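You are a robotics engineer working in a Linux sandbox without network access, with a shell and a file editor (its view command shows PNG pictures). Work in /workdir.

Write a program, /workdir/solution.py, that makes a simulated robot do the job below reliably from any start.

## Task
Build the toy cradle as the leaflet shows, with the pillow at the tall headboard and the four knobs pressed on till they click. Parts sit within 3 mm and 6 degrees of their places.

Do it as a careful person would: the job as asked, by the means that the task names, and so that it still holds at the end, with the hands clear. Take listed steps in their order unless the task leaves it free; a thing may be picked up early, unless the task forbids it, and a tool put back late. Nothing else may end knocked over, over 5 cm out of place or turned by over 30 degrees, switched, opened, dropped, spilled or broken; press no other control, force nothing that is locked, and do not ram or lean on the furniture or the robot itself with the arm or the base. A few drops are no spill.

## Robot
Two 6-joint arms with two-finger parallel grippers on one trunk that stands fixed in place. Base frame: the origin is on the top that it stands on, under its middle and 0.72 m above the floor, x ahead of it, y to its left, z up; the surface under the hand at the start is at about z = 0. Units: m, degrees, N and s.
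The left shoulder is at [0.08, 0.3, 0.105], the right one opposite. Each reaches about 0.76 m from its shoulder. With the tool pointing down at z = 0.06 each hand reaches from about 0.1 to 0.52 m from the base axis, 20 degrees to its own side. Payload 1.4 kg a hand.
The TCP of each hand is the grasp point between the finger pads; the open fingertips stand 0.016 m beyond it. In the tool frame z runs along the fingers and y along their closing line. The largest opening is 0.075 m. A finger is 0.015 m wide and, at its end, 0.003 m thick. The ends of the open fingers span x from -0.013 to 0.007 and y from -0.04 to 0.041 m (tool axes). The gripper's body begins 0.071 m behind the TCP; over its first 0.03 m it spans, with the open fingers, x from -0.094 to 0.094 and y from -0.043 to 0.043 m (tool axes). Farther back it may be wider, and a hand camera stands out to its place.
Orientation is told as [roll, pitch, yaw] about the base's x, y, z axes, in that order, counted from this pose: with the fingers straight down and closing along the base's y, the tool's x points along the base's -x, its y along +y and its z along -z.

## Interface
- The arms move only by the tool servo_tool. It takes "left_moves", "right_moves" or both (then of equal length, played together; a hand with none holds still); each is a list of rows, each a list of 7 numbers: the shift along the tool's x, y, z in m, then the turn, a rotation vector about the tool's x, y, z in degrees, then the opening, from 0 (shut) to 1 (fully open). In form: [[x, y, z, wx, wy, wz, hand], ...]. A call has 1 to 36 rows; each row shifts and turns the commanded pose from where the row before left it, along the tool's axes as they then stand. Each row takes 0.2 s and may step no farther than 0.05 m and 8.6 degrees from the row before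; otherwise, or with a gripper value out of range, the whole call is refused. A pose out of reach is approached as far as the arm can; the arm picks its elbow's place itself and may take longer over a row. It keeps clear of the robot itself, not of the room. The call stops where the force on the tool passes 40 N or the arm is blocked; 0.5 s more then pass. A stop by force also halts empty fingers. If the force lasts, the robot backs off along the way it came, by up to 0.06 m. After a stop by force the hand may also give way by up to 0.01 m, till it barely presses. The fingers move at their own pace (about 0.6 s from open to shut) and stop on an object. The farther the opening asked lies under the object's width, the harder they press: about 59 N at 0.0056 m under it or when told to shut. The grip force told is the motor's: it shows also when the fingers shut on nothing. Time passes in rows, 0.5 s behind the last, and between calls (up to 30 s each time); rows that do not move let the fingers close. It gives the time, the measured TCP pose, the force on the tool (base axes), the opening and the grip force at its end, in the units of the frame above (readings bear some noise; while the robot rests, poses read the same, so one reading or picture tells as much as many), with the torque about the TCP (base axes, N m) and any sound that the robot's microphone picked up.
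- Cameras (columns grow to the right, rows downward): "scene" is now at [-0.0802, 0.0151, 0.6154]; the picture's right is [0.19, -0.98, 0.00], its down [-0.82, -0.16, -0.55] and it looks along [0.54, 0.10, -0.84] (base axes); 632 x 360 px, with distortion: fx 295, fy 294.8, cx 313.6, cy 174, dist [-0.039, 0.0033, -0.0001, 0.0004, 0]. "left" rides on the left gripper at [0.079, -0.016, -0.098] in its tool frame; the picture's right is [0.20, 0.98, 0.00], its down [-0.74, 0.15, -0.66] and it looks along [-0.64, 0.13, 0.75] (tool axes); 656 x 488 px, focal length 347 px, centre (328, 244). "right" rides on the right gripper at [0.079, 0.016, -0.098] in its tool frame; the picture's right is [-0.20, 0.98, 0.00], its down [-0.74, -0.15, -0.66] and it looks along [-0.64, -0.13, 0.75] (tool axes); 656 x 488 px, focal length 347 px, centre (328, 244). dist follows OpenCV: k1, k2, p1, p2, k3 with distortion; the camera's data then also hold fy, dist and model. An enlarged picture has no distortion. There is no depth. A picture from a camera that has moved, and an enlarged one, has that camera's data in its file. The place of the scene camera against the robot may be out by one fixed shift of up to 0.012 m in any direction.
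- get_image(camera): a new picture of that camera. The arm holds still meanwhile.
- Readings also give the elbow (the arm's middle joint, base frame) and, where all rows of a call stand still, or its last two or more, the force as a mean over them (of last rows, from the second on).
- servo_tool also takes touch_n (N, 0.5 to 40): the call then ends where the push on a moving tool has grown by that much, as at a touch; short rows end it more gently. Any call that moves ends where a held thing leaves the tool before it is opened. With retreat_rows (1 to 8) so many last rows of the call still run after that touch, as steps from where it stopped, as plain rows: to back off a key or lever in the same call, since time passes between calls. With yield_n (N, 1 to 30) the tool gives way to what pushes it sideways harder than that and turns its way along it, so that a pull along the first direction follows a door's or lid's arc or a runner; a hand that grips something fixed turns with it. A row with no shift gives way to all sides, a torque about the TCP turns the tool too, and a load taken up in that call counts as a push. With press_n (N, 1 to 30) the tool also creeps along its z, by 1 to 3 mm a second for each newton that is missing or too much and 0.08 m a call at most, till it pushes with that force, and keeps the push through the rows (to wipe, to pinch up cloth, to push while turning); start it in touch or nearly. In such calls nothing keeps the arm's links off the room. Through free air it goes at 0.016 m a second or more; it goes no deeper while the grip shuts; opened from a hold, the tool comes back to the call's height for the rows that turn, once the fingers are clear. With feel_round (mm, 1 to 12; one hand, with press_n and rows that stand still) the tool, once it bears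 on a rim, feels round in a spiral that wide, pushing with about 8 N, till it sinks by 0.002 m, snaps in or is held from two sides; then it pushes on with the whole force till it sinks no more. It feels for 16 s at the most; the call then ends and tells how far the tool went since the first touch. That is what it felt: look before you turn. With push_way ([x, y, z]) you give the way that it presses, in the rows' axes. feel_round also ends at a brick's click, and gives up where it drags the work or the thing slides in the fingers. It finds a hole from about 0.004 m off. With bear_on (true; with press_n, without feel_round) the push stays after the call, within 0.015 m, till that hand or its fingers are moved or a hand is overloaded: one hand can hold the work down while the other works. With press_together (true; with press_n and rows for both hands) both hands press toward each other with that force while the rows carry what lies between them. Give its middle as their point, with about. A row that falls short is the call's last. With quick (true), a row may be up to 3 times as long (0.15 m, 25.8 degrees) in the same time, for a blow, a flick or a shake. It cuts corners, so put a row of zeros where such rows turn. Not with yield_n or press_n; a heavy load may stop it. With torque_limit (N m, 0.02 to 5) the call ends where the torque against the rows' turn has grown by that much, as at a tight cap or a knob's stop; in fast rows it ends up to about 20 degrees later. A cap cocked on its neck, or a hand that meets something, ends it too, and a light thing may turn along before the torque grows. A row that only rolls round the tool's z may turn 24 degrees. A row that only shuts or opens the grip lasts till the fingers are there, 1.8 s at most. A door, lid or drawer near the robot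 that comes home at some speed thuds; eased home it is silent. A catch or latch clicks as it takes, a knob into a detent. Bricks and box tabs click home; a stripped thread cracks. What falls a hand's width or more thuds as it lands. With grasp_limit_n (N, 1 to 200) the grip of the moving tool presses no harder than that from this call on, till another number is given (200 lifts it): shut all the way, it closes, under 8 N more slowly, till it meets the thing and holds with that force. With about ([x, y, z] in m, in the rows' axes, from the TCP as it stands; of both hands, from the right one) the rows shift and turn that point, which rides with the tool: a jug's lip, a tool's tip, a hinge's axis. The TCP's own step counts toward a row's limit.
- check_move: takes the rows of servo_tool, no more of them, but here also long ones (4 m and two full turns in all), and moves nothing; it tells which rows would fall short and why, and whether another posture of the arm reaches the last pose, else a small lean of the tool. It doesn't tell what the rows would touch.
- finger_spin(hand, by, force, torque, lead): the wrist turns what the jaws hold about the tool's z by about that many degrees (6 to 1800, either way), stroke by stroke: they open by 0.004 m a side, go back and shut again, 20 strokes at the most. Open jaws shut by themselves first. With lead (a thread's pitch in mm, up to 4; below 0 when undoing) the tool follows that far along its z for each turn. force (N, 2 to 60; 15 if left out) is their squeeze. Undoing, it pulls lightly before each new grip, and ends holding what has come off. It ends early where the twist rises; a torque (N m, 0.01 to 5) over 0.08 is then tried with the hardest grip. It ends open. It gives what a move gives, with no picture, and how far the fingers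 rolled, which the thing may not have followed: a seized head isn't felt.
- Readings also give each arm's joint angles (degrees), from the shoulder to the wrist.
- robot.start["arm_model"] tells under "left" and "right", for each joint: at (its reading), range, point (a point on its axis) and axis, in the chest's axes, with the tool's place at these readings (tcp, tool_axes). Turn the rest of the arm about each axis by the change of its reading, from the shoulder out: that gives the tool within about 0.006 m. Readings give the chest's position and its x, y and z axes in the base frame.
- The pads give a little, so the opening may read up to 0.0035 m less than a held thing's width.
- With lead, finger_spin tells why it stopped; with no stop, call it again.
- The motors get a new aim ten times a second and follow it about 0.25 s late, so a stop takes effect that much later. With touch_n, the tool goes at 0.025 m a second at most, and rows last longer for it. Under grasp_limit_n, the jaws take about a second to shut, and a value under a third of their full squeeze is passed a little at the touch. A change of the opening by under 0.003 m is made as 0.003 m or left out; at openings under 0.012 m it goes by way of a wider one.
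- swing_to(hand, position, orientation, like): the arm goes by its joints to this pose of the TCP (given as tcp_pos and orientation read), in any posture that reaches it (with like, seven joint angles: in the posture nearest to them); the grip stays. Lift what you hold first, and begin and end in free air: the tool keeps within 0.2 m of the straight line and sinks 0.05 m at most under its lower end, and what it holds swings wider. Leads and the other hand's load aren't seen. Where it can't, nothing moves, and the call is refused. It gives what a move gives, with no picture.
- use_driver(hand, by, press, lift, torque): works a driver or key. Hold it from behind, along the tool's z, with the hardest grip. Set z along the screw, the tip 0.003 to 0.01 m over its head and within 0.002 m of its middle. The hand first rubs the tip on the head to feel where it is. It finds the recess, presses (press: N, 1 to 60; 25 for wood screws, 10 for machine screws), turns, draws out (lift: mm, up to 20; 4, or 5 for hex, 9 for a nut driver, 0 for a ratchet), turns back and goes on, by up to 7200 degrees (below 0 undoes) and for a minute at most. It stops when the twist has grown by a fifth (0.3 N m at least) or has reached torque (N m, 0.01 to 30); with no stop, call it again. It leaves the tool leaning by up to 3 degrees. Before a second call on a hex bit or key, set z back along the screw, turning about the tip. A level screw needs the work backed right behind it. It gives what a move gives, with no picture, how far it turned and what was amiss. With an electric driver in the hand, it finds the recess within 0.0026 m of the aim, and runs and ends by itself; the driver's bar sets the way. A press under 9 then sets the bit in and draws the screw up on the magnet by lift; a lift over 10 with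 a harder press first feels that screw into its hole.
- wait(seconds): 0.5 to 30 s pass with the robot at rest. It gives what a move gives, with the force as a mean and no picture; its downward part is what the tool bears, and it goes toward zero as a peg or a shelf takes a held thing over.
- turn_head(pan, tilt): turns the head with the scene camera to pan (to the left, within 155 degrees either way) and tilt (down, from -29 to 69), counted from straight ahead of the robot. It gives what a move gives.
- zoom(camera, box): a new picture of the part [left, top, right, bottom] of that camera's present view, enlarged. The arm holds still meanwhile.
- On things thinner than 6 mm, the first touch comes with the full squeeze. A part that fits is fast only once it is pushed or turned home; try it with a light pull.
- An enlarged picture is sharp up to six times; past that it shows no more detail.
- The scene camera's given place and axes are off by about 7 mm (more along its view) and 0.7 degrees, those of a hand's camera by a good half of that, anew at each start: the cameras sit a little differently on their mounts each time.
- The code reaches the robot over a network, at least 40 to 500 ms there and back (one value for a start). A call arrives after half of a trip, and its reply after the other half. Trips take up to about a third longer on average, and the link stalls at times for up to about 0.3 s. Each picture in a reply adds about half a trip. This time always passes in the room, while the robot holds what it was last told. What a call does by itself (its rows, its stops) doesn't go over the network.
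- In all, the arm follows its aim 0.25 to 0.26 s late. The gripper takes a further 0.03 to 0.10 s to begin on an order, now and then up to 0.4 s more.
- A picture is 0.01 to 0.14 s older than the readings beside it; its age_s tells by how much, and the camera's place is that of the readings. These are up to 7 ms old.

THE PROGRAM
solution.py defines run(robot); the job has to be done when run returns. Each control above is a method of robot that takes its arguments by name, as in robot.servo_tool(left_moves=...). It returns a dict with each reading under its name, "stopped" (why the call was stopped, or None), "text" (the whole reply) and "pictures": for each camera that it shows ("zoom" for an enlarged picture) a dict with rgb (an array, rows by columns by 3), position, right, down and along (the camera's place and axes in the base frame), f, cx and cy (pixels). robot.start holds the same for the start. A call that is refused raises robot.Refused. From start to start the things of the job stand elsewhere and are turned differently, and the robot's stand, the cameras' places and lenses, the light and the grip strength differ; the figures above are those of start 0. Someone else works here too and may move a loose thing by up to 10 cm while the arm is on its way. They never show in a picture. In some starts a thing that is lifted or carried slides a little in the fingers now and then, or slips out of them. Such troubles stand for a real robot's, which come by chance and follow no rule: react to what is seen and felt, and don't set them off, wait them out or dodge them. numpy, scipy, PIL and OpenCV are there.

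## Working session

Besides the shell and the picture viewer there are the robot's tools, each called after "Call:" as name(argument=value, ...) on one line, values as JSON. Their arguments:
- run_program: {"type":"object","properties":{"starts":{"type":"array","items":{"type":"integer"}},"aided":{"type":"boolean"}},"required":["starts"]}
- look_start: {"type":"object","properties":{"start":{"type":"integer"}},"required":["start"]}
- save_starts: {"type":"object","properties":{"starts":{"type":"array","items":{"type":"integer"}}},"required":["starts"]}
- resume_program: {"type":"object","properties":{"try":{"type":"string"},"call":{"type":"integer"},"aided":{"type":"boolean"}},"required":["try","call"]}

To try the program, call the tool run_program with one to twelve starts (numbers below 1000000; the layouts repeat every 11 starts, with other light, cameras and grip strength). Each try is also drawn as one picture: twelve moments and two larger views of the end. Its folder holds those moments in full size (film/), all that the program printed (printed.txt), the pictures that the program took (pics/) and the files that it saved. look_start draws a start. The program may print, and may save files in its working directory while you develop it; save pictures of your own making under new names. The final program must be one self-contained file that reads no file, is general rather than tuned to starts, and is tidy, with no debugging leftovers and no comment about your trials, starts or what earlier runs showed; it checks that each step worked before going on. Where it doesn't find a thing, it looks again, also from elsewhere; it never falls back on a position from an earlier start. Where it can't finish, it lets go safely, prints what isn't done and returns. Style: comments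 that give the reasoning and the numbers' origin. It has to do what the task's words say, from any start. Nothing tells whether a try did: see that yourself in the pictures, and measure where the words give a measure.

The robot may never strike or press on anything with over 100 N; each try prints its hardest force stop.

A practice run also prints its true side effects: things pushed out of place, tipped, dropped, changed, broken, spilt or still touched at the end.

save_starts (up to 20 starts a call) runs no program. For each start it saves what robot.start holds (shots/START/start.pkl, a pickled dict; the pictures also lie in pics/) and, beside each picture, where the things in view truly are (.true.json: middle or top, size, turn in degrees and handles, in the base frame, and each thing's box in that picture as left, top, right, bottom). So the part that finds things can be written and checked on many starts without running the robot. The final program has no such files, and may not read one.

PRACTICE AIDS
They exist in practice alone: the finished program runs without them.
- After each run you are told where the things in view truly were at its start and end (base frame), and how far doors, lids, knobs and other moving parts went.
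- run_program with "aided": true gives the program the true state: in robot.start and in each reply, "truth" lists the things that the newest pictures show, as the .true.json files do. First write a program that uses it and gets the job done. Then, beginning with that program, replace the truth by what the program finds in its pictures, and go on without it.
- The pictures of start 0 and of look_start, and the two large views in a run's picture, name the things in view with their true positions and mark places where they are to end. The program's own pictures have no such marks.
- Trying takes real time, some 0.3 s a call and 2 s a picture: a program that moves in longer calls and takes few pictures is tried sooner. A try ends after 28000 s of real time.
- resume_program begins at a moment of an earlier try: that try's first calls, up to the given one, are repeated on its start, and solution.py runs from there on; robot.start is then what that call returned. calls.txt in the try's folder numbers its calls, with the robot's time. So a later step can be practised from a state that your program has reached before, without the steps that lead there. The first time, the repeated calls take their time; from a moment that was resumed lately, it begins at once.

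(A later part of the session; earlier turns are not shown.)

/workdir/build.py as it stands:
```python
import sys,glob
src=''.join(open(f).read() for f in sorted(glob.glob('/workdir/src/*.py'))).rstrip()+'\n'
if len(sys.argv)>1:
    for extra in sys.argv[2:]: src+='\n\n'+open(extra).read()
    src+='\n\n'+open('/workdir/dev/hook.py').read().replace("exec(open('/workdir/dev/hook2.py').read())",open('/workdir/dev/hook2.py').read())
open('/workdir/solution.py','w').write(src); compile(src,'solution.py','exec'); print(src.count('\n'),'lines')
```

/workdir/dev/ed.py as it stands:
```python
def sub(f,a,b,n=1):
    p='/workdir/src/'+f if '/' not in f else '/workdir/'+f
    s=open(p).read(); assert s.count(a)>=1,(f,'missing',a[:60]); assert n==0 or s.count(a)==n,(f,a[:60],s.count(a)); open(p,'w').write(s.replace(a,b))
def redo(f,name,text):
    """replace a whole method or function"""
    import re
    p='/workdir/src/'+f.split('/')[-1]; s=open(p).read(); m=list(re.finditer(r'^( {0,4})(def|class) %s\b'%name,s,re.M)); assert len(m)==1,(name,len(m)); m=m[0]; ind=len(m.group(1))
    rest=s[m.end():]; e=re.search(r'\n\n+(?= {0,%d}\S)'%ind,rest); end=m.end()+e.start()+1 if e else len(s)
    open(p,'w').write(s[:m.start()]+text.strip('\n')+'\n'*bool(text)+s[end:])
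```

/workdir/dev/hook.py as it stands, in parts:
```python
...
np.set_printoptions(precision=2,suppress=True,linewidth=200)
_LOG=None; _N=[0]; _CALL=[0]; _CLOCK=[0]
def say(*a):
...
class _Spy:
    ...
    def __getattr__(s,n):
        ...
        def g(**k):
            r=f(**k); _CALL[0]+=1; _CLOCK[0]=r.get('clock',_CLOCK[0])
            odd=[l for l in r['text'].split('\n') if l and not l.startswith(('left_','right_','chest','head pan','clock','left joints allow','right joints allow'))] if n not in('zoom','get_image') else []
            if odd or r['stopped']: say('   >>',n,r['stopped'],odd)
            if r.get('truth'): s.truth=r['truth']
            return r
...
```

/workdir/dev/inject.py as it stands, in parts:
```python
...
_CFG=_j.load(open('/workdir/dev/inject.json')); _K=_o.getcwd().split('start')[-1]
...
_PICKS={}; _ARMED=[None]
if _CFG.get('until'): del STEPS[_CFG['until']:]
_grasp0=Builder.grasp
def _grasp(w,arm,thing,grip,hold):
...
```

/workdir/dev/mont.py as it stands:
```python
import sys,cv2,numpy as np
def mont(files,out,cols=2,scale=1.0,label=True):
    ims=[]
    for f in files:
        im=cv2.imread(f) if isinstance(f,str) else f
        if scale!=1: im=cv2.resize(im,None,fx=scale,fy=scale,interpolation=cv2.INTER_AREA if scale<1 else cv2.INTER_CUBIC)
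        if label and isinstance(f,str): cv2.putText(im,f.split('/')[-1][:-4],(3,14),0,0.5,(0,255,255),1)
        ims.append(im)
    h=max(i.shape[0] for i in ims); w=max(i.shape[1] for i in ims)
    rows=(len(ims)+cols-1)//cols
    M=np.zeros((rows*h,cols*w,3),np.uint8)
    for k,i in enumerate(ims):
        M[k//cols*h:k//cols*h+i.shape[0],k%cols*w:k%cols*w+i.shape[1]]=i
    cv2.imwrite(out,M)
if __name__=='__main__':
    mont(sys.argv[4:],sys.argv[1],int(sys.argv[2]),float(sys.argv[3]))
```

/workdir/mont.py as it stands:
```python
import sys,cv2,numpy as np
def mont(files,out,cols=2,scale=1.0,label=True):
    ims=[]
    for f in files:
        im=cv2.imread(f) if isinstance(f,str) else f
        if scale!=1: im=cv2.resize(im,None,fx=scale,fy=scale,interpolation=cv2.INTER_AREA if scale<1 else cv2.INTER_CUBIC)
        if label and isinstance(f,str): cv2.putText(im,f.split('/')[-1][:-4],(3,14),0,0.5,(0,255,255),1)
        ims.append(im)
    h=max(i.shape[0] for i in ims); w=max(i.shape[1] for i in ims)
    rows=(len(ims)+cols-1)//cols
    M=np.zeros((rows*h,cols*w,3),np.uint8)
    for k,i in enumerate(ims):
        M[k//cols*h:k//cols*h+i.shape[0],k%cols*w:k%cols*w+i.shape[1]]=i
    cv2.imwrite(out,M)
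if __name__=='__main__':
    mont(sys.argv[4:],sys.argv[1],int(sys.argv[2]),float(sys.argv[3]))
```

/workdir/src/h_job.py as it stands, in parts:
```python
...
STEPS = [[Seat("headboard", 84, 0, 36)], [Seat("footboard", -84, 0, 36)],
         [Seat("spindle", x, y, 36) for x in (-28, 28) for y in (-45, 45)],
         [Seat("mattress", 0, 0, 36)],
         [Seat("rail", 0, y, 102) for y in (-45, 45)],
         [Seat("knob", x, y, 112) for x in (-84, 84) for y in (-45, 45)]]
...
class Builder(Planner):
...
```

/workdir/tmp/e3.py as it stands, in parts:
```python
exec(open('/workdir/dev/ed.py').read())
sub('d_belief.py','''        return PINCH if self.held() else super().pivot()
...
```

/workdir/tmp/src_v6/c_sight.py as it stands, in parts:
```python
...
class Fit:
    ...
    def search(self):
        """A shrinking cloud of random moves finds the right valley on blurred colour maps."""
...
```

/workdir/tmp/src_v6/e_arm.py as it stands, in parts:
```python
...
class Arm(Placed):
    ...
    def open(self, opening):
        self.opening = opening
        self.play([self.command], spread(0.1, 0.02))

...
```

Call:
run_program(starts=[40,41,42,43], aided=true)

```text
start 40: the program ran to its end; ended at 39 s after 33 calls; force stops 0; side effects: none; picture: runs/037_start40/film.png
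truly, at the start (base frame, m): cradle floor middle [0.287, -0.144, 0.018], turned 137.0 degrees; headboard middle [0.258, 0.171, 0.054], turned -87.0 degrees; footboard middle [0.261, 0.122, 0.053], turned -87.0 degrees; spindle middle [0.234, 0.07, 0.048], turned -87.0 degrees; spindle middle [0.294, 0.073, 0.048], turned -87.0 degrees; spindle middle [0.237, 0.024, 0.048], turned -87.0 degrees; spindle middle [0.297, 0.027, 0.048], turned -87.0 degrees; cradle mattress middle [0.495, -0.482, 0.013], turned -172.0 degrees; cradle rail middle [0.233, -0.375, 0.005], turned -102.0 degrees; cradle rail middle [0.319, -0.396, 0.005], turned -89.0 degrees; cradle knob middle [0.378, -0.304, 0.012], turned 34.0 degrees; cradle knob middle [0.4, -0.378, 0.012], turned 128.0 degrees; cradle knob middle [0.149, -0.445, 0.012], turned -116.0 degrees; cradle knob middle [0.245, -0.554, 0.012], turned 78.0 degrees; voice drum middle [0.438, 0.285, 0.025], turned -90.0 degrees; steel weight middle [0.438, 0.33, 0.025], turned -90.0 degrees
truly, at the end (base frame, m): cradle floor middle [0.287, -0.144, 0.018], turned 137.0 degrees; headboard middle [0.258, 0.171, 0.054], turned -87.0 degrees; footboard middle [0.261, 0.122, 0.053], turned -87.0 degrees; spindle middle [0.234, 0.07, 0.048], turned -87.0 degrees; spindle middle [0.294, 0.073, 0.048], turned -87.0 degrees; spindle middle [0.237, 0.024, 0.048], turned -87.0 degrees; spindle middle [0.297, 0.027, 0.048], turned -87.0 degrees; cradle mattress middle [0.495, -0.482, 0.013], turned -172.0 degrees; cradle rail middle [0.233, -0.375, 0.005], turned -102.0 degrees; cradle rail middle [0.319, -0.396, 0.005], turned -89.0 degrees; cradle knob middle [0.378, -0.304, 0.012], turned 34.0 degrees; cradle knob middle [0.4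, -0.378, 0.012], turned 128.0 degrees; cradle knob middle [0.149, -0.445, 0.012], turned -116.0 degrees; cradle knob middle [0.245, -0.554, 0.012], turned 78.0 degrees; doll head middle [0.278, 0.725, 0.03], turned -90.0 degrees; doll back middle [0.278, 0.825, 0.012], turned -90.0 degrees
CRASH IndexError('list index out of range')

start 41: the program ran to its end; ended at 31 s after 18 calls; force stops 0; side effects: none; picture: runs/037_start41/film.png
truly, at the start (base frame, m): cradle floor middle [0.34, 0.11, 0.018], turned 92.0 degrees; headboard middle [0.335, 0.409, 0.054], turned -86.0 degrees; footboard middle [0.339, 0.359, 0.053], turned -86.0 degrees; spindle middle [0.312, 0.307, 0.048], turned -86.0 degrees; spindle middle [0.372, 0.311, 0.048], turned -86.0 degrees; spindle middle [0.315, 0.261, 0.048], turned -86.0 degrees; spindle middle [0.375, 0.265, 0.048], turned -86.0 degrees; cradle mattress middle [0.407, -0.217, 0.013], turned 118.0 degrees; cradle rail middle [0.116, 0.15, 0.005], turned 76.0 degrees; cradle rail middle [0.109, -0.07, 0.005], turned -83.0 degrees; cradle knob middle [0.171, -0.059, 0.012], turned 35.0 degrees; cradle knob middle [0.227, -0.192, 0.012], turned 55.0 degrees; cradle knob middle [0.295, -0.304, 0.012], turned 11.0 degrees; cradle knob middle [0.449, -0.331, 0.012], turned 127.0 degrees; peg holder middle [0.34, 0.338, 0.008], turned -86.0 degrees; soother middle [0.388, 0.49, 0.015], turned -90.0 degrees
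truly, at the end (base frame, m): cradle floor middle [0.34, 0.11, 0.018], turned 92.0 degrees; headboard middle [0.335, 0.409, 0.054], turned -86.0 degrees; footboard middle [0.339, 0.359, 0.053], turned -86.0 degrees; spindle middle [0.312, 0.307, 0.048], turned -86.0 degrees; spindle middle [0.372, 0.311, 0.048], turned -86.0 degrees; spindle middle [0.315, 0.261, 0.048], turned -86.0 degrees; spindle middle [0.375, 0.265, 0.048], turned -86.0 degrees; cradle mattress middle [0.407, -0.217, 0.013], turned 118.0 degrees; cradle rail middle [0.116, 0.15, 0.005], turned 76.0 degrees; cradle rail middle [0.109, -0.07, 0.005], turned -83.0 degrees; cradle knob middle [0.171, -0.059, 0.012], turned 35.0 degrees; cradle knob middle [0.227, -0.192, 0.012], turned 55.0 degrees; cradle knob middle [0.295, -0.304, 0.012], turned 11.0 degrees; cradle knob middle [0.449, -0.331, 0.012], turned 127.0 degrees; right doll leg middle [0.22, 0.555, 0.016], turned -90.0 degrees; left doll leg middle [0.296, 0.555, 0.016], turned -90.0 degrees
CRASH IndexError('list index out of range')

start 42: the program ran to its end; ended at 29 s after 18 calls; force stops 0; side effects: none; picture: runs/037_start42/film.png
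truly, at the start (base frame, m): cradle floor middle [0.334, 0.077, 0.018], turned 171.0 degrees; headboard middle [0.305, 0.368, 0.054], turned -86.0 degrees; footboard middle [0.308, 0.318, 0.053], turned -86.0 degrees; spindle middle [0.281, 0.266, 0.048], turned -86.0 degrees; spindle middle [0.341, 0.27, 0.048], turned -86.0 degrees; spindle middle [0.285, 0.22, 0.048], turned -86.0 degrees; spindle middle [0.344, 0.224, 0.048], turned -86.0 degrees; cradle mattress middle [0.602, -0.307, 0.013], turned -98.0 degrees; cradle rail middle [0.203, -0.214, 0.005], turned 72.0 degrees; cradle rail middle [0.368, -0.158, 0.005], turned -90.0 degrees; cradle knob middle [0.422, -0.211, 0.012], turned -32.0 degrees; cradle knob middle [0.513, -0.22, 0.012], turned 172.0 degrees; cradle knob middle [0.331, -0.364, 0.012], turned 137.0 degrees; cradle knob middle [0.399, -0.312, 0.012], turned 42.0 degrees; peg holder middle [0.309, 0.297, 0.008], turned -86.0 degrees; soother middle [0.438, 0.44, 0.015], turned -90.0 degrees
truly, at the end (base frame, m): cradle floor middle [0.334, 0.077, 0.018], turned 171.0 degrees; headboard middle [0.305, 0.368, 0.054], turned -86.0 degrees; footboard middle [0.308, 0.318, 0.053], turned -86.0 degrees; spindle middle [0.281, 0.266, 0.048], turned -86.0 degrees; spindle middle [0.341, 0.27, 0.048], turned -86.0 degrees; spindle middle [0.285, 0.22, 0.048], turned -86.0 degrees; spindle middle [0.344, 0.224, 0.048], turned -86.0 degrees; cradle mattress middle [0.602, -0.307, 0.013], turned -98.0 degrees; cradle rail middle [0.203, -0.214, 0.005], turned 72.0 degrees; cradle rail middle [0.368, -0.158, 0.005], turned -90.0 degrees; cradle knob middle [0.422, -0.211, 0.012], turned -32.0 degrees; cradle knob middle [0.513, -0.22, 0.012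], turned 172.0 degrees; cradle knob middle [0.331, -0.364, 0.012], turned 137.0 degrees; cradle knob middle [0.399, -0.312, 0.012], turned 42.0 degrees; right doll leg middle [0.27, 0.505, 0.016], turned -90.0 degrees; left doll leg middle [0.346, 0.505, 0.016], turned -90.0 degrees
CRASH IndexError('list index out of range')

start 43: the program ran to its end; ended at 31 s after 18 calls; force stops 0; side effects: none; picture: runs/037_start43/film.png
truly, at the start (base frame, m): cradle floor middle [0.201, 0.088, 0.018], turned -14.0 degrees; footboard middle [0.246, 0.376, 0.053], turned -68.0 degrees; spindle middle [0.237, 0.318, 0.048], turned -68.0 degrees; spindle middle [0.293, 0.341, 0.048], turned -68.0 degrees; spindle middle [0.255, 0.275, 0.048], turned -68.0 degrees; spindle middle [0.31, 0.298, 0.048], turned -68.0 degrees; cradle mattress middle [0.426, -0.136, 0.013], turned 94.0 degrees; cradle rail middle [0.228, -0.149, 0.005], turned -16.0 degrees; cradle rail middle [0.216, -0.061, 0.005], turned -16.0 degrees; cradle knob middle [0.421, 0.003, 0.012], turned -118.0 degrees; cradle knob middle [0.234, -0.219, 0.012], turned 11.0 degrees; cradle knob middle [0.458, -0.276, 0.012], turned -149.0 degrees; cradle knob middle [0.302, -0.326, 0.012], turned -142.0 degrees; peg holder middle [0.254, 0.356, 0.008], turned -68.0 degrees; soother middle [0.388, 0.49, 0.015], turned -90.0 degrees; parts holder middle [0.388, 0.555, 0.006], turned -90.0 degrees
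truly, at the end (base frame, m): cradle floor middle [0.201, 0.088, 0.018], turned -14.0 degrees; headboard middle [0.227, 0.422, 0.054], turned -68.0 degrees; footboard middle [0.246, 0.376, 0.053], turned -68.0 degrees; spindle middle [0.237, 0.318, 0.048], turned -68.0 degrees; spindle middle [0.293, 0.341, 0.048], turned -68.0 degrees; spindle middle [0.255, 0.275, 0.048], turned -68.0 degrees; spindle middle [0.31, 0.298, 0.048], turned -68.0 degrees; cradle mattress middle [0.426, -0.136, 0.013], turned 94.0 degrees; cradle rail middle [0.228, -0.149, 0.005], turned -16.0 degrees; cradle rail middle [0.216, -0.061, 0.005], turned -16.0 degrees; cradle knob middle [0.421, 0.003, 0.012], turned -118.0 degrees; cradle knob middle [0.234, -0.219, 0.012], turned 11.0 degrees; cradle knob middle [0.458, -0.276, 0.012], turned -149.0 degrees; cradle knob middle [0.302, -0.326, 0.012], turned -142.0 degrees; right doll leg middle [0.22, 0.555, 0.016], turned -90.0 degrees; left doll leg middle [0.296, 0.555, 0.016], turned -90.0 degrees
CRASH IndexError('list index out of range')
```

```bash
cd /workdir; ./sm 037
```

```text
== 037_start40  worst misfit 0.00 snaps 0 ['33 END clock 34.2 cpu 17']
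    23 seek knob False (394.0 -453.0 0.0 yaw 0.0 lean 0.0) < 
    31 seek knob False (502.0 687.0 0.0 yaw 0.0 lean 0.0) < 
    33 CRASH Traceback (most recent call last): < 
== 037_start41  worst misfit 0.00 snaps 0 ['18 END clock 16.7 cpu 13']
    18 CRASH Traceback (most recent call last): < 
== 037_start42  worst misfit 0.00 snaps 0 ['18 END clock 15.7 cpu 13']
    18 CRASH Traceback (most recent call last): < 
== 037_start43  worst misfit 0.00 snaps 0 ['18 END clock 16.5 cpu 13']
    18 CRASH Traceback (most recent call last): < 
```

```bash
cd /workdir && python3 - <<'E'
exec(open('/workdir/dev/ed.py').read())
sub('dev/inject.py',"if _CFG.get('until'): del STEPS[_CFG['until']:]\n","""_adv0=Builder.advance
class _Done(Exception): pass
def _adv(w,step):
    if STEPS.index(step)>=_CFG.get('until',9): print('reached step',STEPS.index(step)); raise _Done()
    return _adv0(w,step)
Builder.advance=_adv
""")
sub('dev/hook.py',"            r=f(**k); _CALL[0]+=1","            if _t.process_time()>_CPU: raise RuntimeError('dev limit')\n            r=f(**k); _CALL[0]+=1")
sub('dev/hook.py',"_LOG=None;","_CPU=_t.process_time()+700; _LOG=None;")
E
python3 build.py dev dev/inject.py
```

```text
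2179 lines
```

Call:
run_program(starts=[40,41,42,43], aided=true)

```text
start 40: the program ran to its end; ended at 1999 s after 1183 calls; force stops 0; side effects: cradle spindle0 on the floor; picture: runs/038_start40/film.png
truly, at the start (base frame, m): cradle floor middle [0.287, -0.144, 0.018], turned 137.0 degrees; headboard middle [0.258, 0.171, 0.054], turned -87.0 degrees; footboard middle [0.261, 0.122, 0.053], turned -87.0 degrees; spindle middle [0.234, 0.07, 0.048], turned -87.0 degrees; spindle middle [0.294, 0.073, 0.048], turned -87.0 degrees; spindle middle [0.237, 0.024, 0.048], turned -87.0 degrees; spindle middle [0.297, 0.027, 0.048], turned -87.0 degrees; cradle mattress middle [0.495, -0.482, 0.013], turned -172.0 degrees; cradle rail middle [0.233, -0.375, 0.005], turned -102.0 degrees; cradle rail middle [0.319, -0.396, 0.005], turned -89.0 degrees; cradle knob middle [0.378, -0.304, 0.012], turned 34.0 degrees; cradle knob middle [0.4, -0.378, 0.012], turned 128.0 degrees; cradle knob middle [0.149, -0.445, 0.012], turned -116.0 degrees; cradle knob middle [0.245, -0.554, 0.012], turned 78.0 degrees; voice drum middle [0.438, 0.285, 0.025], turned -90.0 degrees; steel weight middle [0.438, 0.33, 0.025], turned -90.0 degrees
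truly, at the end (base frame, m): cradle floor middle [0.287, -0.144, 0.018], turned 136.0 degrees; headboard middle [0.226, -0.087, 0.074], turned 137.0 degrees; footboard middle [0.348, -0.202, 0.073], turned -44.0 degrees; spindle middle [0.297, -0.092, 0.068], turned -88.0 degrees; spindle middle [0.338, -0.131, 0.068], turned -104.0 degrees; spindle middle [0.276, -0.197, 0.068], turned -88.0 degrees; cradle mattress middle [0.495, -0.482, 0.013], turned -172.0 degrees; cradle rail middle [0.233, -0.375, 0.005], turned -102.0 degrees; cradle rail middle [0.319, -0.396, 0.005], turned -89.0 degrees; cradle knob middle [0.378, -0.304, 0.012], turned 34.0 degrees; cradle knob middle [0.4, -0.378, 0.012], turned 128.0 degrees; cradle knob middle [0.149, -0.445, 0.012], turned -116.0 degrees; cradle knob middle [0.245, -0.554, 0.012], turned 78.0 degrees; doll head middle [0.278, 0.725, 0.03], turned -90.0 degrees; leaflet middle [0.547, -0.155, 0.133], turned -91.0 degrees; doll back middle [0.278, 0.825, 0.012], turned -90.0 degrees
CRASH RuntimeError('dev limit')

start 41: the program ran to its end; ended at 778 s after 314 calls; force stops 0; side effects: none; picture: runs/038_start41/film.png
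truly, at the start (base frame, m): cradle floor middle [0.34, 0.11, 0.018], turned 92.0 degrees; headboard middle [0.335, 0.409, 0.054], turned -86.0 degrees; footboard middle [0.339, 0.359, 0.053], turned -86.0 degrees; spindle middle [0.312, 0.307, 0.048], turned -86.0 degrees; spindle middle [0.372, 0.311, 0.048], turned -86.0 degrees; spindle middle [0.315, 0.261, 0.048], turned -86.0 degrees; spindle middle [0.375, 0.265, 0.048], turned -86.0 degrees; cradle mattress middle [0.407, -0.217, 0.013], turned 118.0 degrees; cradle rail middle [0.116, 0.15, 0.005], turned 76.0 degrees; cradle rail middle [0.109, -0.07, 0.005], turned -83.0 degrees; cradle knob middle [0.171, -0.059, 0.012], turned 35.0 degrees; cradle knob middle [0.227, -0.192, 0.012], turned 55.0 degrees; cradle knob middle [0.295, -0.304, 0.012], turned 11.0 degrees; cradle knob middle [0.449, -0.331, 0.012], turned 127.0 degrees; peg holder middle [0.34, 0.338, 0.008], turned -86.0 degrees; soother middle [0.388, 0.49, 0.015], turned -90.0 degrees
truly, at the end (base frame, m): cradle floor middle [0.34, 0.11, 0.018], turned 92.0 degrees; headboard middle [0.336, 0.194, 0.074], turned -88.0 degrees; footboard middle [0.343, 0.026, 0.073], turned -88.0 degrees; spindle middle [0.296, 0.08, 0.068], turned -133.0 degrees; spindle middle [0.293, 0.137, 0.068], turned -133.0 degrees; spindle middle [0.383, 0.14, 0.068], turned -103.0 degrees; spindle middle [0.385, 0.084, 0.068], turned -106.0 degrees; cradle mattress middle [0.407, -0.217, 0.013], turned 118.0 degrees; cradle rail middle [0.116, 0.15, 0.005], turned 76.0 degrees; cradle rail middle [0.109, -0.07, 0.005], turned -83.0 degrees; cradle knob middle [0.171, -0.059, 0.012], turned 35.0 degrees; cradle knob middle [0.227, -0.192, 0.012], turned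 55.0 degrees; cradle knob middle [0.295, -0.304, 0.012], turned 11.0 degrees; cradle knob middle [0.449, -0.331, 0.012], turned 127.0 degrees; leaflet middle [0.559, 0.098, 0.133], turned -95.0 degrees; peg holder middle [0.341, 0.338, 0.008], turned -86.0 degrees
reached step 3
CRASH _Done()

start 42: the program ran to its end; ended at 1325 s after 1071 calls; force stops 0; side effects: none; picture: runs/038_start42/film.png
truly, at the start (base frame, m): cradle floor middle [0.334, 0.077, 0.018], turned 171.0 degrees; headboard middle [0.305, 0.368, 0.054], turned -86.0 degrees; footboard middle [0.308, 0.318, 0.053], turned -86.0 degrees; spindle middle [0.281, 0.266, 0.048], turned -86.0 degrees; spindle middle [0.341, 0.27, 0.048], turned -86.0 degrees; spindle middle [0.285, 0.22, 0.048], turned -86.0 degrees; spindle middle [0.344, 0.224, 0.048], turned -86.0 degrees; cradle mattress middle [0.602, -0.307, 0.013], turned -98.0 degrees; cradle rail middle [0.203, -0.214, 0.005], turned 72.0 degrees; cradle rail middle [0.368, -0.158, 0.005], turned -90.0 degrees; cradle knob middle [0.422, -0.211, 0.012], turned -32.0 degrees; cradle knob middle [0.513, -0.22, 0.012], turned 172.0 degrees; cradle knob middle [0.331, -0.364, 0.012], turned 137.0 degrees; cradle knob middle [0.399, -0.312, 0.012], turned 42.0 degrees; peg holder middle [0.309, 0.297, 0.008], turned -86.0 degrees; soother middle [0.438, 0.44, 0.015], turned -90.0 degrees
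truly, at the end (base frame, m): cradle floor middle [0.334, 0.077, 0.018], turned 172.0 degrees; headboard middle [0.293, 0.203, 0.057], turned 129.0 degrees; footboard middle [0.308, 0.318, 0.053], turned -86.0 degrees; spindle middle [0.281, 0.266, 0.048], turned -87.0 degrees; spindle middle [0.341, 0.27, 0.048], turned -86.0 degrees; spindle middle [0.278, 0.22, 0.048], turned -88.0 degrees; spindle middle [0.344, 0.224, 0.048], turned -90.0 degrees; cradle mattress middle [0.602, -0.307, 0.013], turned -98.0 degrees; cradle rail middle [0.203, -0.214, 0.005], turned 72.0 degrees; cradle rail middle [0.368, -0.158, 0.005], turned -90.0 degrees; cradle knob middle [0.422, -0.211, 0.012], turned -32.0 degrees; cradle knob middle [0.513, -0.22, 0.012], turned 172.0 degrees; cradle knob middle [0.331, -0.364, 0.012], turned 137.0 degrees; cradle knob middle [0.399, -0.312, 0.012], turned 42.0 degrees; peg holder middle [0.309, 0.297, 0.008], turned -86.0 degrees; right doll leg middle [0.27, 0.505, 0.016], turned -90.0 degrees
CRASH RuntimeError('dev limit')

start 43: the program ran to its end; ended at 1081 s after 455 calls; force stops 0; side effects: none; picture: runs/038_start43/film.png
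truly, at the start (base frame, m): cradle floor middle [0.201, 0.088, 0.018], turned -14.0 degrees; footboard middle [0.246, 0.376, 0.053], turned -68.0 degrees; spindle middle [0.237, 0.318, 0.048], turned -68.0 degrees; spindle middle [0.293, 0.341, 0.048], turned -68.0 degrees; spindle middle [0.255, 0.275, 0.048], turned -68.0 degrees; spindle middle [0.31, 0.298, 0.048], turned -68.0 degrees; cradle mattress middle [0.426, -0.136, 0.013], turned 94.0 degrees; cradle rail middle [0.228, -0.149, 0.005], turned -16.0 degrees; cradle rail middle [0.216, -0.061, 0.005], turned -16.0 degrees; cradle knob middle [0.421, 0.003, 0.012], turned -118.0 degrees; cradle knob middle [0.234, -0.219, 0.012], turned 11.0 degrees; cradle knob middle [0.458, -0.276, 0.012], turned -149.0 degrees; cradle knob middle [0.302, -0.326, 0.012], turned -142.0 degrees; peg holder middle [0.254, 0.356, 0.008], turned -68.0 degrees; soother middle [0.388, 0.49, 0.015], turned -90.0 degrees; parts holder middle [0.388, 0.555, 0.006], turned -90.0 degrees
truly, at the end (base frame, m): cradle floor middle [0.201, 0.088, 0.018], turned -14.0 degrees; headboard middle [0.119, 0.108, 0.074], turned 167.0 degrees; footboard middle [0.283, 0.069, 0.073], turned 166.0 degrees; spindle middle [0.218, 0.038, 0.068], turned -89.0 degrees; spindle middle [0.185, 0.139, 0.068], turned -133.0 degrees; spindle middle [0.267, 0.279, 0.023], turned -69.0 degrees; spindle middle [0.239, 0.125, 0.068], turned -119.0 degrees; cradle mattress middle [0.426, -0.136, 0.013], turned 94.0 degrees; cradle rail middle [0.228, -0.149, 0.005], turned -16.0 degrees; cradle rail middle [0.216, -0.061, 0.005], turned -16.0 degrees; cradle knob middle [0.421, 0.003, 0.012], turned -118.0 degrees; cradle knob middle [0.234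, -0.219, 0.012], turned 11.0 degrees; cradle knob middle [0.458, -0.276, 0.012], turned -149.0 degrees; cradle knob middle [0.302, -0.326, 0.012], turned -142.0 degrees; right doll leg middle [0.22, 0.555, 0.016], turned -90.0 degrees; left doll leg middle [0.296, 0.555, 0.016], turned -90.0 degrees
Not done: spindle not fitted, mattress not fitted, rail not fitted, rail not fitted, knob not fitted, knob not fitted, knob not fitted, knob not fitted; there is no way to bring the spindle
```

```bash
cd /workdir; ./sm 038
```

```text
== 038_start40 hfsss worst misfit 0.20 snaps 0 ['1183 END clock 1997.9 cpu 704']
    23 seek knob False (394.0 -453.0 0.0 yaw 0.0 lean 0.0) < 
    31 seek knob False (487.0 -411.0 0.0 yaw 0.0 lean 0.0) < 
    52 NOTE drop headboard (253.6 179.9 60.1 yaw 92.9 lean 0.3) < PICK headboard left cost
    54 !! fetch Setback the held thing left the tool  < PICK headboard left cost
    166 NOTE drop spindle (226.7 74.7 58.3 yaw 93.6 lean 0.1) < PICK spindle right cost
    168 !! fetch Setback the held thing left the tool  < PICK spindle right cost
    180 seek spindle False (434.9 252.5 7.6 yaw 135.0 lean 90.0) < PICK spindle right cost
    189 seek spindle False (346.0 780.0 7.6 yaw -153.4 lean 90.0) < PICK spindle right cost
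    197 seek spindle False (170.6 -535.5 7.6 yaw -90.0 lean 90.0) < PICK spindle right cost
    207 seek spindle False (431.9 249.5 7.6 yaw 135.0 lean 90.0) < PICK spindle right cost
    215 seek spindle False (14.4 631.2 7.6 yaw -128.7 lean 90.0) < PICK spindle right cost
    225 seek spindle False (489.3 255.9 7.6 yaw 148.0 lean 90.0) < PICK spindle right cost
    233 seek spindle False (317.6 -399.1 7.6 yaw 0.0 lean 90.0) < PICK spindle right cost
== 038_start41 hfssss worst misfit 0.19 snaps 0 ['314 END clock 777.5 cpu 33']
    83 NOTE drop footboard (350.9 351.9 78.8 yaw 92.8 lean 0.3) < PICK footboard left cost
    85 !! fetch Setback the held thing left the tool  < PICK footboard left cost
    198 NOTE drop spindle (387.1 257.2 45.7 yaw 92.8 lean 0.2) < PICK spindle left cost
    200 !! fetch Setback the held thing left the tool  < PICK spindle left cost
    314 !! advance _Done Traceback (most recent call last): < FIT spindle [-28. 45.
    314 CRASH Traceback (most recent call last): < FIT spindle [-28. 45.
== 038_start42  worst misfit 0.00 snaps 0 ['1071 END clock 1324.4 cpu 701']
    39 NOTE drop headboard (310.7 242.5 145.8 yaw 46.3 lean 1.2) < FIT headboard [84. 0.
    41 !! fit_in Setback the held thing left the tool  < FIT headboard [84. 0.
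    52 seek headboard False (360.6 625.0 7.0 yaw -171.9 lean 90.0) < FIT headboard [84. 0.
    61 seek headboard False (385.4 701.0 7.0 yaw 135.0 lean 90.0) < FIT headboard [84. 0.
    69 seek headboard False (266.4 -722.0 7.0 yaw 26.6 lean 90.0) < FIT headboard [84. 0.
    79 seek headboard False (717.2 397.2 7.0 yaw 0.0 lean 90.0) < FIT headboard [84. 0.
    87 seek headboard False (380.0 717.0 7.0 yaw 6.5 lean 90.0) < FIT headboard [84. 0.
    97 seek headboard False (714.0 468.0 7.0 yaw -0.0 lean 90.0) < FIT headboard [84. 0.
    105 seek headboard False (255.9 -255.7 7.0 yaw 176.2 lean 90.0) < FIT headboard [84. 0.
    115 seek headboard False (717.0 462.0 7.0 yaw -0.0 lean 90.0) < FIT headboard [84. 0.
    124 >> servo_tool None ['left hand out of reach, approached as far as the arm can: row 8 (row 8: joint 4 at its end (1 is at the shoulder); short by 0.012 m and 2.0 degr < FIT headboard [84. 0.
    126 !! advance Setback there is no way to bring the headboard  < FIT headboard [84. 0.
    129 >> servo_tool None ['left hand out of reach, approached as far as the arm can: row 5 (row 5: joint 1 at its end (1 is at the shoulder); short by 0.004 m and 0.0 degr < FIT headboard [84. 0.
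== 038_start43 hfsss worst misfit 0.34 snaps 0 ['455 END clock 1080.5 cpu 73']
    82 NOTE drop footboard (230.4 372.3 40.5 yaw 113.1 lean 0.4) < PICK footboard left cost
    84 !! fetch Setback the held thing left the tool  < PICK footboard left cost
    110 !! grasp Setback the fingers didn't close on the footboard  < PICK footboard left cost
    257 NOTE drop spindle (238.3 272.4 107.6 yaw 113.5 lean 0.3) < PICK spindle left cost
    259 !! fetch Setback the held thing left the tool  < PICK spindle left cost
    316 >> servo_tool None ['left hand out of reach, approached as far as the arm can: row 21 (row 21: joint 4 at its end (1 is at the shoulder); short by 0.024 m and 6.0 de < FIT spindle [-28. 45.
    318 !! advance Setback there is no way to bring the spindle  < FIT spindle [-28. 45.
    325 !! advance Setback there is no way to bring the spindle  < FIT spindle [-28. 45.
    332 !! advance Setback there is no way to bring the spindle  < FIT spindle [-28. 45.
    339 !! advance Setback there is no way to bring the spindle  < FIT spindle [-28. 45.
    346 !! advance Setback there is no way to bring the spindle  < FIT spindle [-28. 45.
    353 !! advance Setback there is no way to bring the spindle  < FIT spindle [-28. 45.
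    360 !! advance Setback there is no way to bring the spindle  < FIT spindle [-28. 45.
```

```bash
cd /workdir && grep -v "settle\|sup 0.[0-6]" runs/038_start43/log.txt | awk '$1>=257 && $1<=326' | grep -v "sees \(floor\|holder\)" | cut -c1-170 | grep "seek\|stopover\|PICK\|!!\|spindle n" | head -40; ls runs/038_start43/state | tr '\n' ' '; ls runs/038_start43/pics | tail -3; ls runs/038_start42/pics | head -30 | tr '\n' ' '
```

```text
 259 !! fetch Setback the held thing left the tool 
 265       #163 scene sees spindle n=95 sup 0.80 fill 0.95 sur 3.6 [  3.53   4.57 -13.53  16.51 -13.03  -0.36]
 265 seek spindle True (233.2 274.9 2.3 yaw 111.2 lean 21.1)
 265 PICK spindle left cost 0.7 tilt 10 at [ 0.  0. 29.] (220.6 315.6 16.0 yaw 113.4 lean 0.1)
 284       #174 left sees spindle n=69 sup 0.86 fill 0.98 sur 0.6 [ 0.23 -0.01 -0.38 -0.06 -0.09 -0.02]
 285       #175 scene sees spindle n=59 sup 0.93 fill 0.99 sur 0.8 [ 0.79  0.36  0.33 -0.07  0.2  -0.02]
 289       #179 left sees spindle n=79 sup 0.91 fill 0.94 sur 0.3 [-0.06 -0.   -0.06  0.03 -0.04 -0.  ]
 290       #181 scene sees spindle n=22 sup 0.82 fill 0.98 sur 0.2 [-0.05 -0.02 -0.03  0.02 -0.06  0.01]
 294       #183 left sees spindle n=74 sup 0.95 fill 0.94 sur 0.5 [-0.02  0.04 -0.03  0.04 -0.01 -0.01]
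 297       #187 left sees spindle n=73 sup 0.95 fill 0.94 sur 0.3 [-0.01  0.01 -0.04  0.01 -0.02 -0.01]
 300       #191 left sees spindle n=72 sup 0.92 fill 0.93 sur 0.3 [-0.02  0.01 -0.03  0.02 -0.02 -0.  ]
 312       #195 left sees spindle n=46 sup 0.93 fill 0.92 sur 0.2 [-0.03  0.12 -0.03 -0.04  0.15  0.  ]
 313       #197 scene sees spindle n=35 sup 0.71 fill 0.94 sur 0.5 [ 0.07  0.01  0.37  0.04  0.07 -0.  ]
 315 stopover inf
 318       #200 scene sees spindle n=87 sup 0.82 fill 0.95 sur 0.8 [-0.02 -4.68 -3.72  0.64 -0.06  2.43]
 318 !! advance Setback there is no way to bring the spindle 
 322 stopover inf
 325       #204 scene sees spindle n=82 sup 0.83 fill 0.95 sur 2.4 +15 [  4.51   2.74  -2.94   2.04 -13.92 -18.18]
 325 !! advance Setback there is no way to bring the spindle 
113.pkl 153.pkl 18.pkl 192.pkl 238.pkl 262.pkl 313.pkl 320.pkl 327.pkl 334.pkl 341.pkl 348.pkl 355.pkl 362.pkl 369.pkl 376.pkl 383.pkl 390.pkl 397.pkl 404.pkl 411.pkl 418.pkl 425.pkl 432.pkl 439.pkl 446.pkl 64.pkl 87.pkl 503_zoom.png
507_zoom.json
507_zoom.png
000_left.json 000_left.png 000_right.json 000_right.png 000_scene.json 000_scene.png 002_scene.json 002_scene.png 003_left.json 003_left.png 005_right.json 005_right.png 011_zoom.json 011_zoom.png 012_zoom.json 012_zoom.png 013_zoom.json 013_zoom.png 014_zoom.json 014_zoom.png 016_zoom.json 016_zoom.png 017_zoom.json 017_zoom.png 018_zoom.json 018_zoom.png 019_zoom.json 019_zoom.png 020_zoom.json 020_zoom.png 
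```

```bash
cd /workdir && python3 mont.py tmp/m.png 2 0.9 runs/038_start43/fits/163.jpg runs/038_start43/fits/204.jpg $(ls runs/038_start42/pics/04[5-9]_zoom.png runs/038_start42/pics/05[0-3]_zoom.png | head -2) $(ls runs/038_start40/film/*.png | sed -n '2p;3p'); ls runs/038_start40/film/ runs/038_start42/pics/0[45]*png | tr '\n' ' '
```

```text
runs/038_start42/pics/040_left.png runs/038_start42/pics/049_left.png runs/038_start42/pics/050_zoom.png runs/038_start42/pics/059_zoom.png  runs/038_start40/film/: 00_0s.png 01_48s.png 02_105s.png 03_181s.png 04_292s.png 05_458s.png 06_700s.png 07_871s.png 08_1082s.png 09_1341s.png 10_1652s.png 11_1999s.png ls: cannot access 'runs/038_start42/pics/04[5-9]_zoom.png': No such file or directory
```

View /workdir/tmp/m.png

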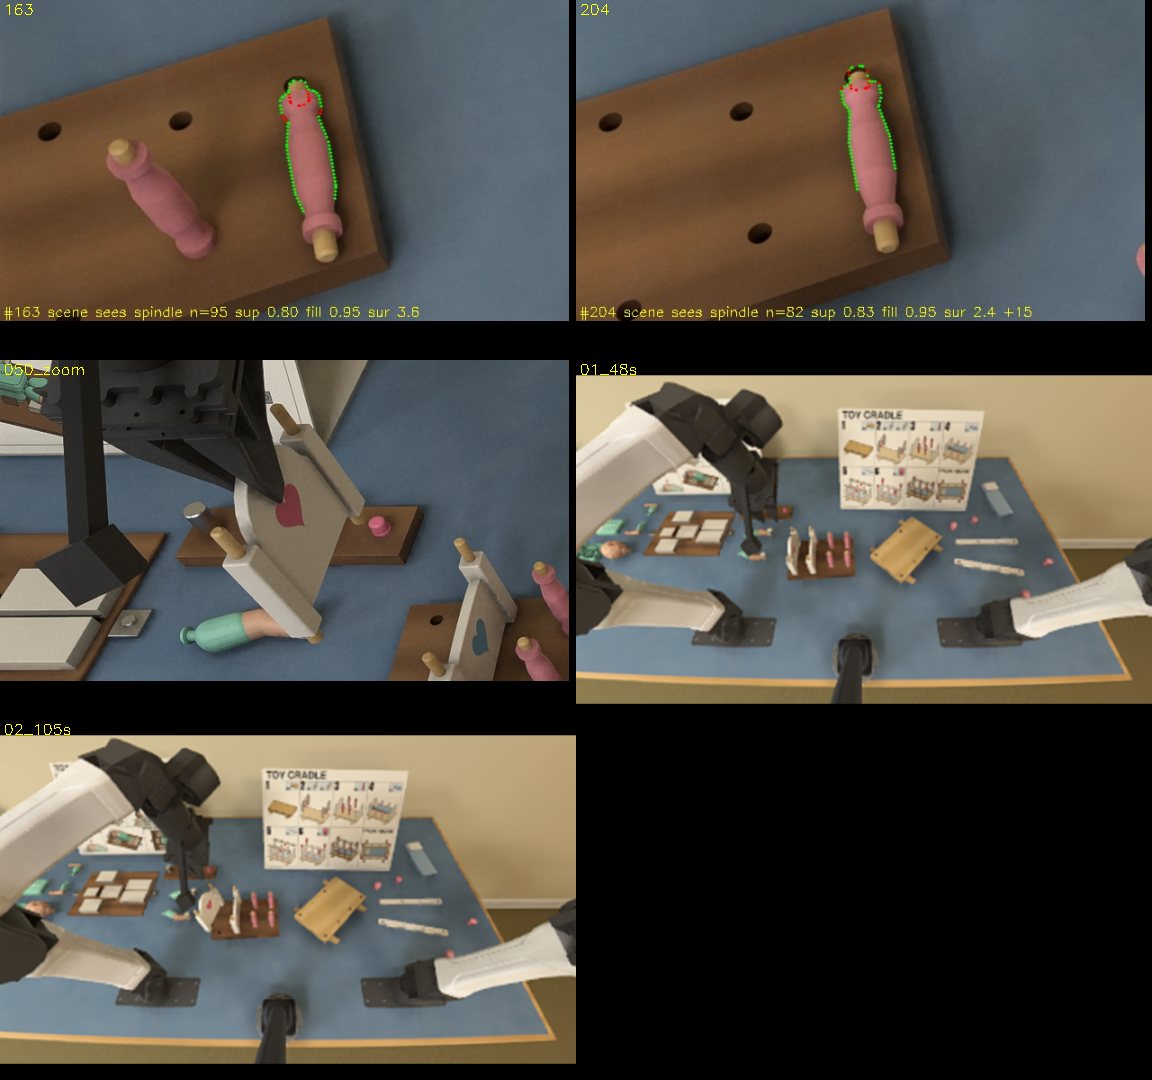

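```bash
cd /workdir && grep "seek headboard True\|sees headboard.*sup 0.[7-9]" runs/038_start42/log.txt | awk '$1>41' | head -8 | cut -c1-150; grep -n "seek spindle\|guess" runs/038_start40/log.txt | head -3 | cut -c1-200; python3 - <<'E'
import cv2,glob,numpy as np
a=cv2.imread(sorted(glob.glob('/workdir/runs/038_start42/film/*.png'))[2]); print(a.shape)
import re
L=[l for l in open('/workdir/runs/038_start42/log.txt') if 'sees headboard' in l and int(l.split()[0]) in range(42,126)]
L.sort(key=lambda l:-float(re.search(r'sup (\S+)',l).group(1))*(int(re.search(r'n=(\d+)',l).group(1))>60))
fs=['/workdir/runs/038_start42/fits/%03d.jpg'%int(re.search(r'#(\d+)',l).group(1)) for l in L[:2]]
fs+=[sorted(glob.glob('/workdir/runs/038_start42/film/*.png'))[2]]+sorted(glob.glob('/workdir/runs/038_start40/film/*.png'))[5:6]
import os; os.system('python3 mont.py tmp/m.png 2 0.9 '+' '.join(fs))
E
```

```text
 121       #329 left sees headboard n=74 sup 0.82 fill 1.00 sur 1.5 [-6.21 -7.49 -1.22  1.43  0.83  8.21]
 121 seek headboard True (787.3 349.0 7.0 yaw -179.0 lean 90.0)
3:   9 guess [('0.87', '(289.0 -135.0 0.0 yaw 138.0 lean 0.0)'), ('0.65', '(247.0 -111.0 0.0 yaw 42.0 lean 0.0)'), ('0.65', '(322.0 -165.0 0.0 yaw 138.0 lean 0.0)'), ('0.62', '(-2.0 -657.0 0.0 yaw 156
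6:  10 guess [('0.57', '(451.0 -132.0 0.0 yaw 0.0 lean 0.0)'), ('0.49', '(451.0 -219.0 0.0 yaw 0.0 lean 0.0)'), ('0.49', '(454.0 -24.0 0.0 yaw 0.0 lean 0.0)'), ('0.47', '(532.0 654.0 0.0 yaw 0.0 lean 
9:  10 guess [('0.47', '(529.0 654.0 0.0 yaw 0.0 lean 0.0)'), ('0.45', '(529.0 537.0 0.0 yaw 0.0 lean 0.0)'), ('0.44', '(316.0 492.0 0.0 yaw -18.0 lean 0.0)'), ('0.43', '(523.0 453.0 0.0 yaw 6.0 lean 
(400, 640, 3)
```

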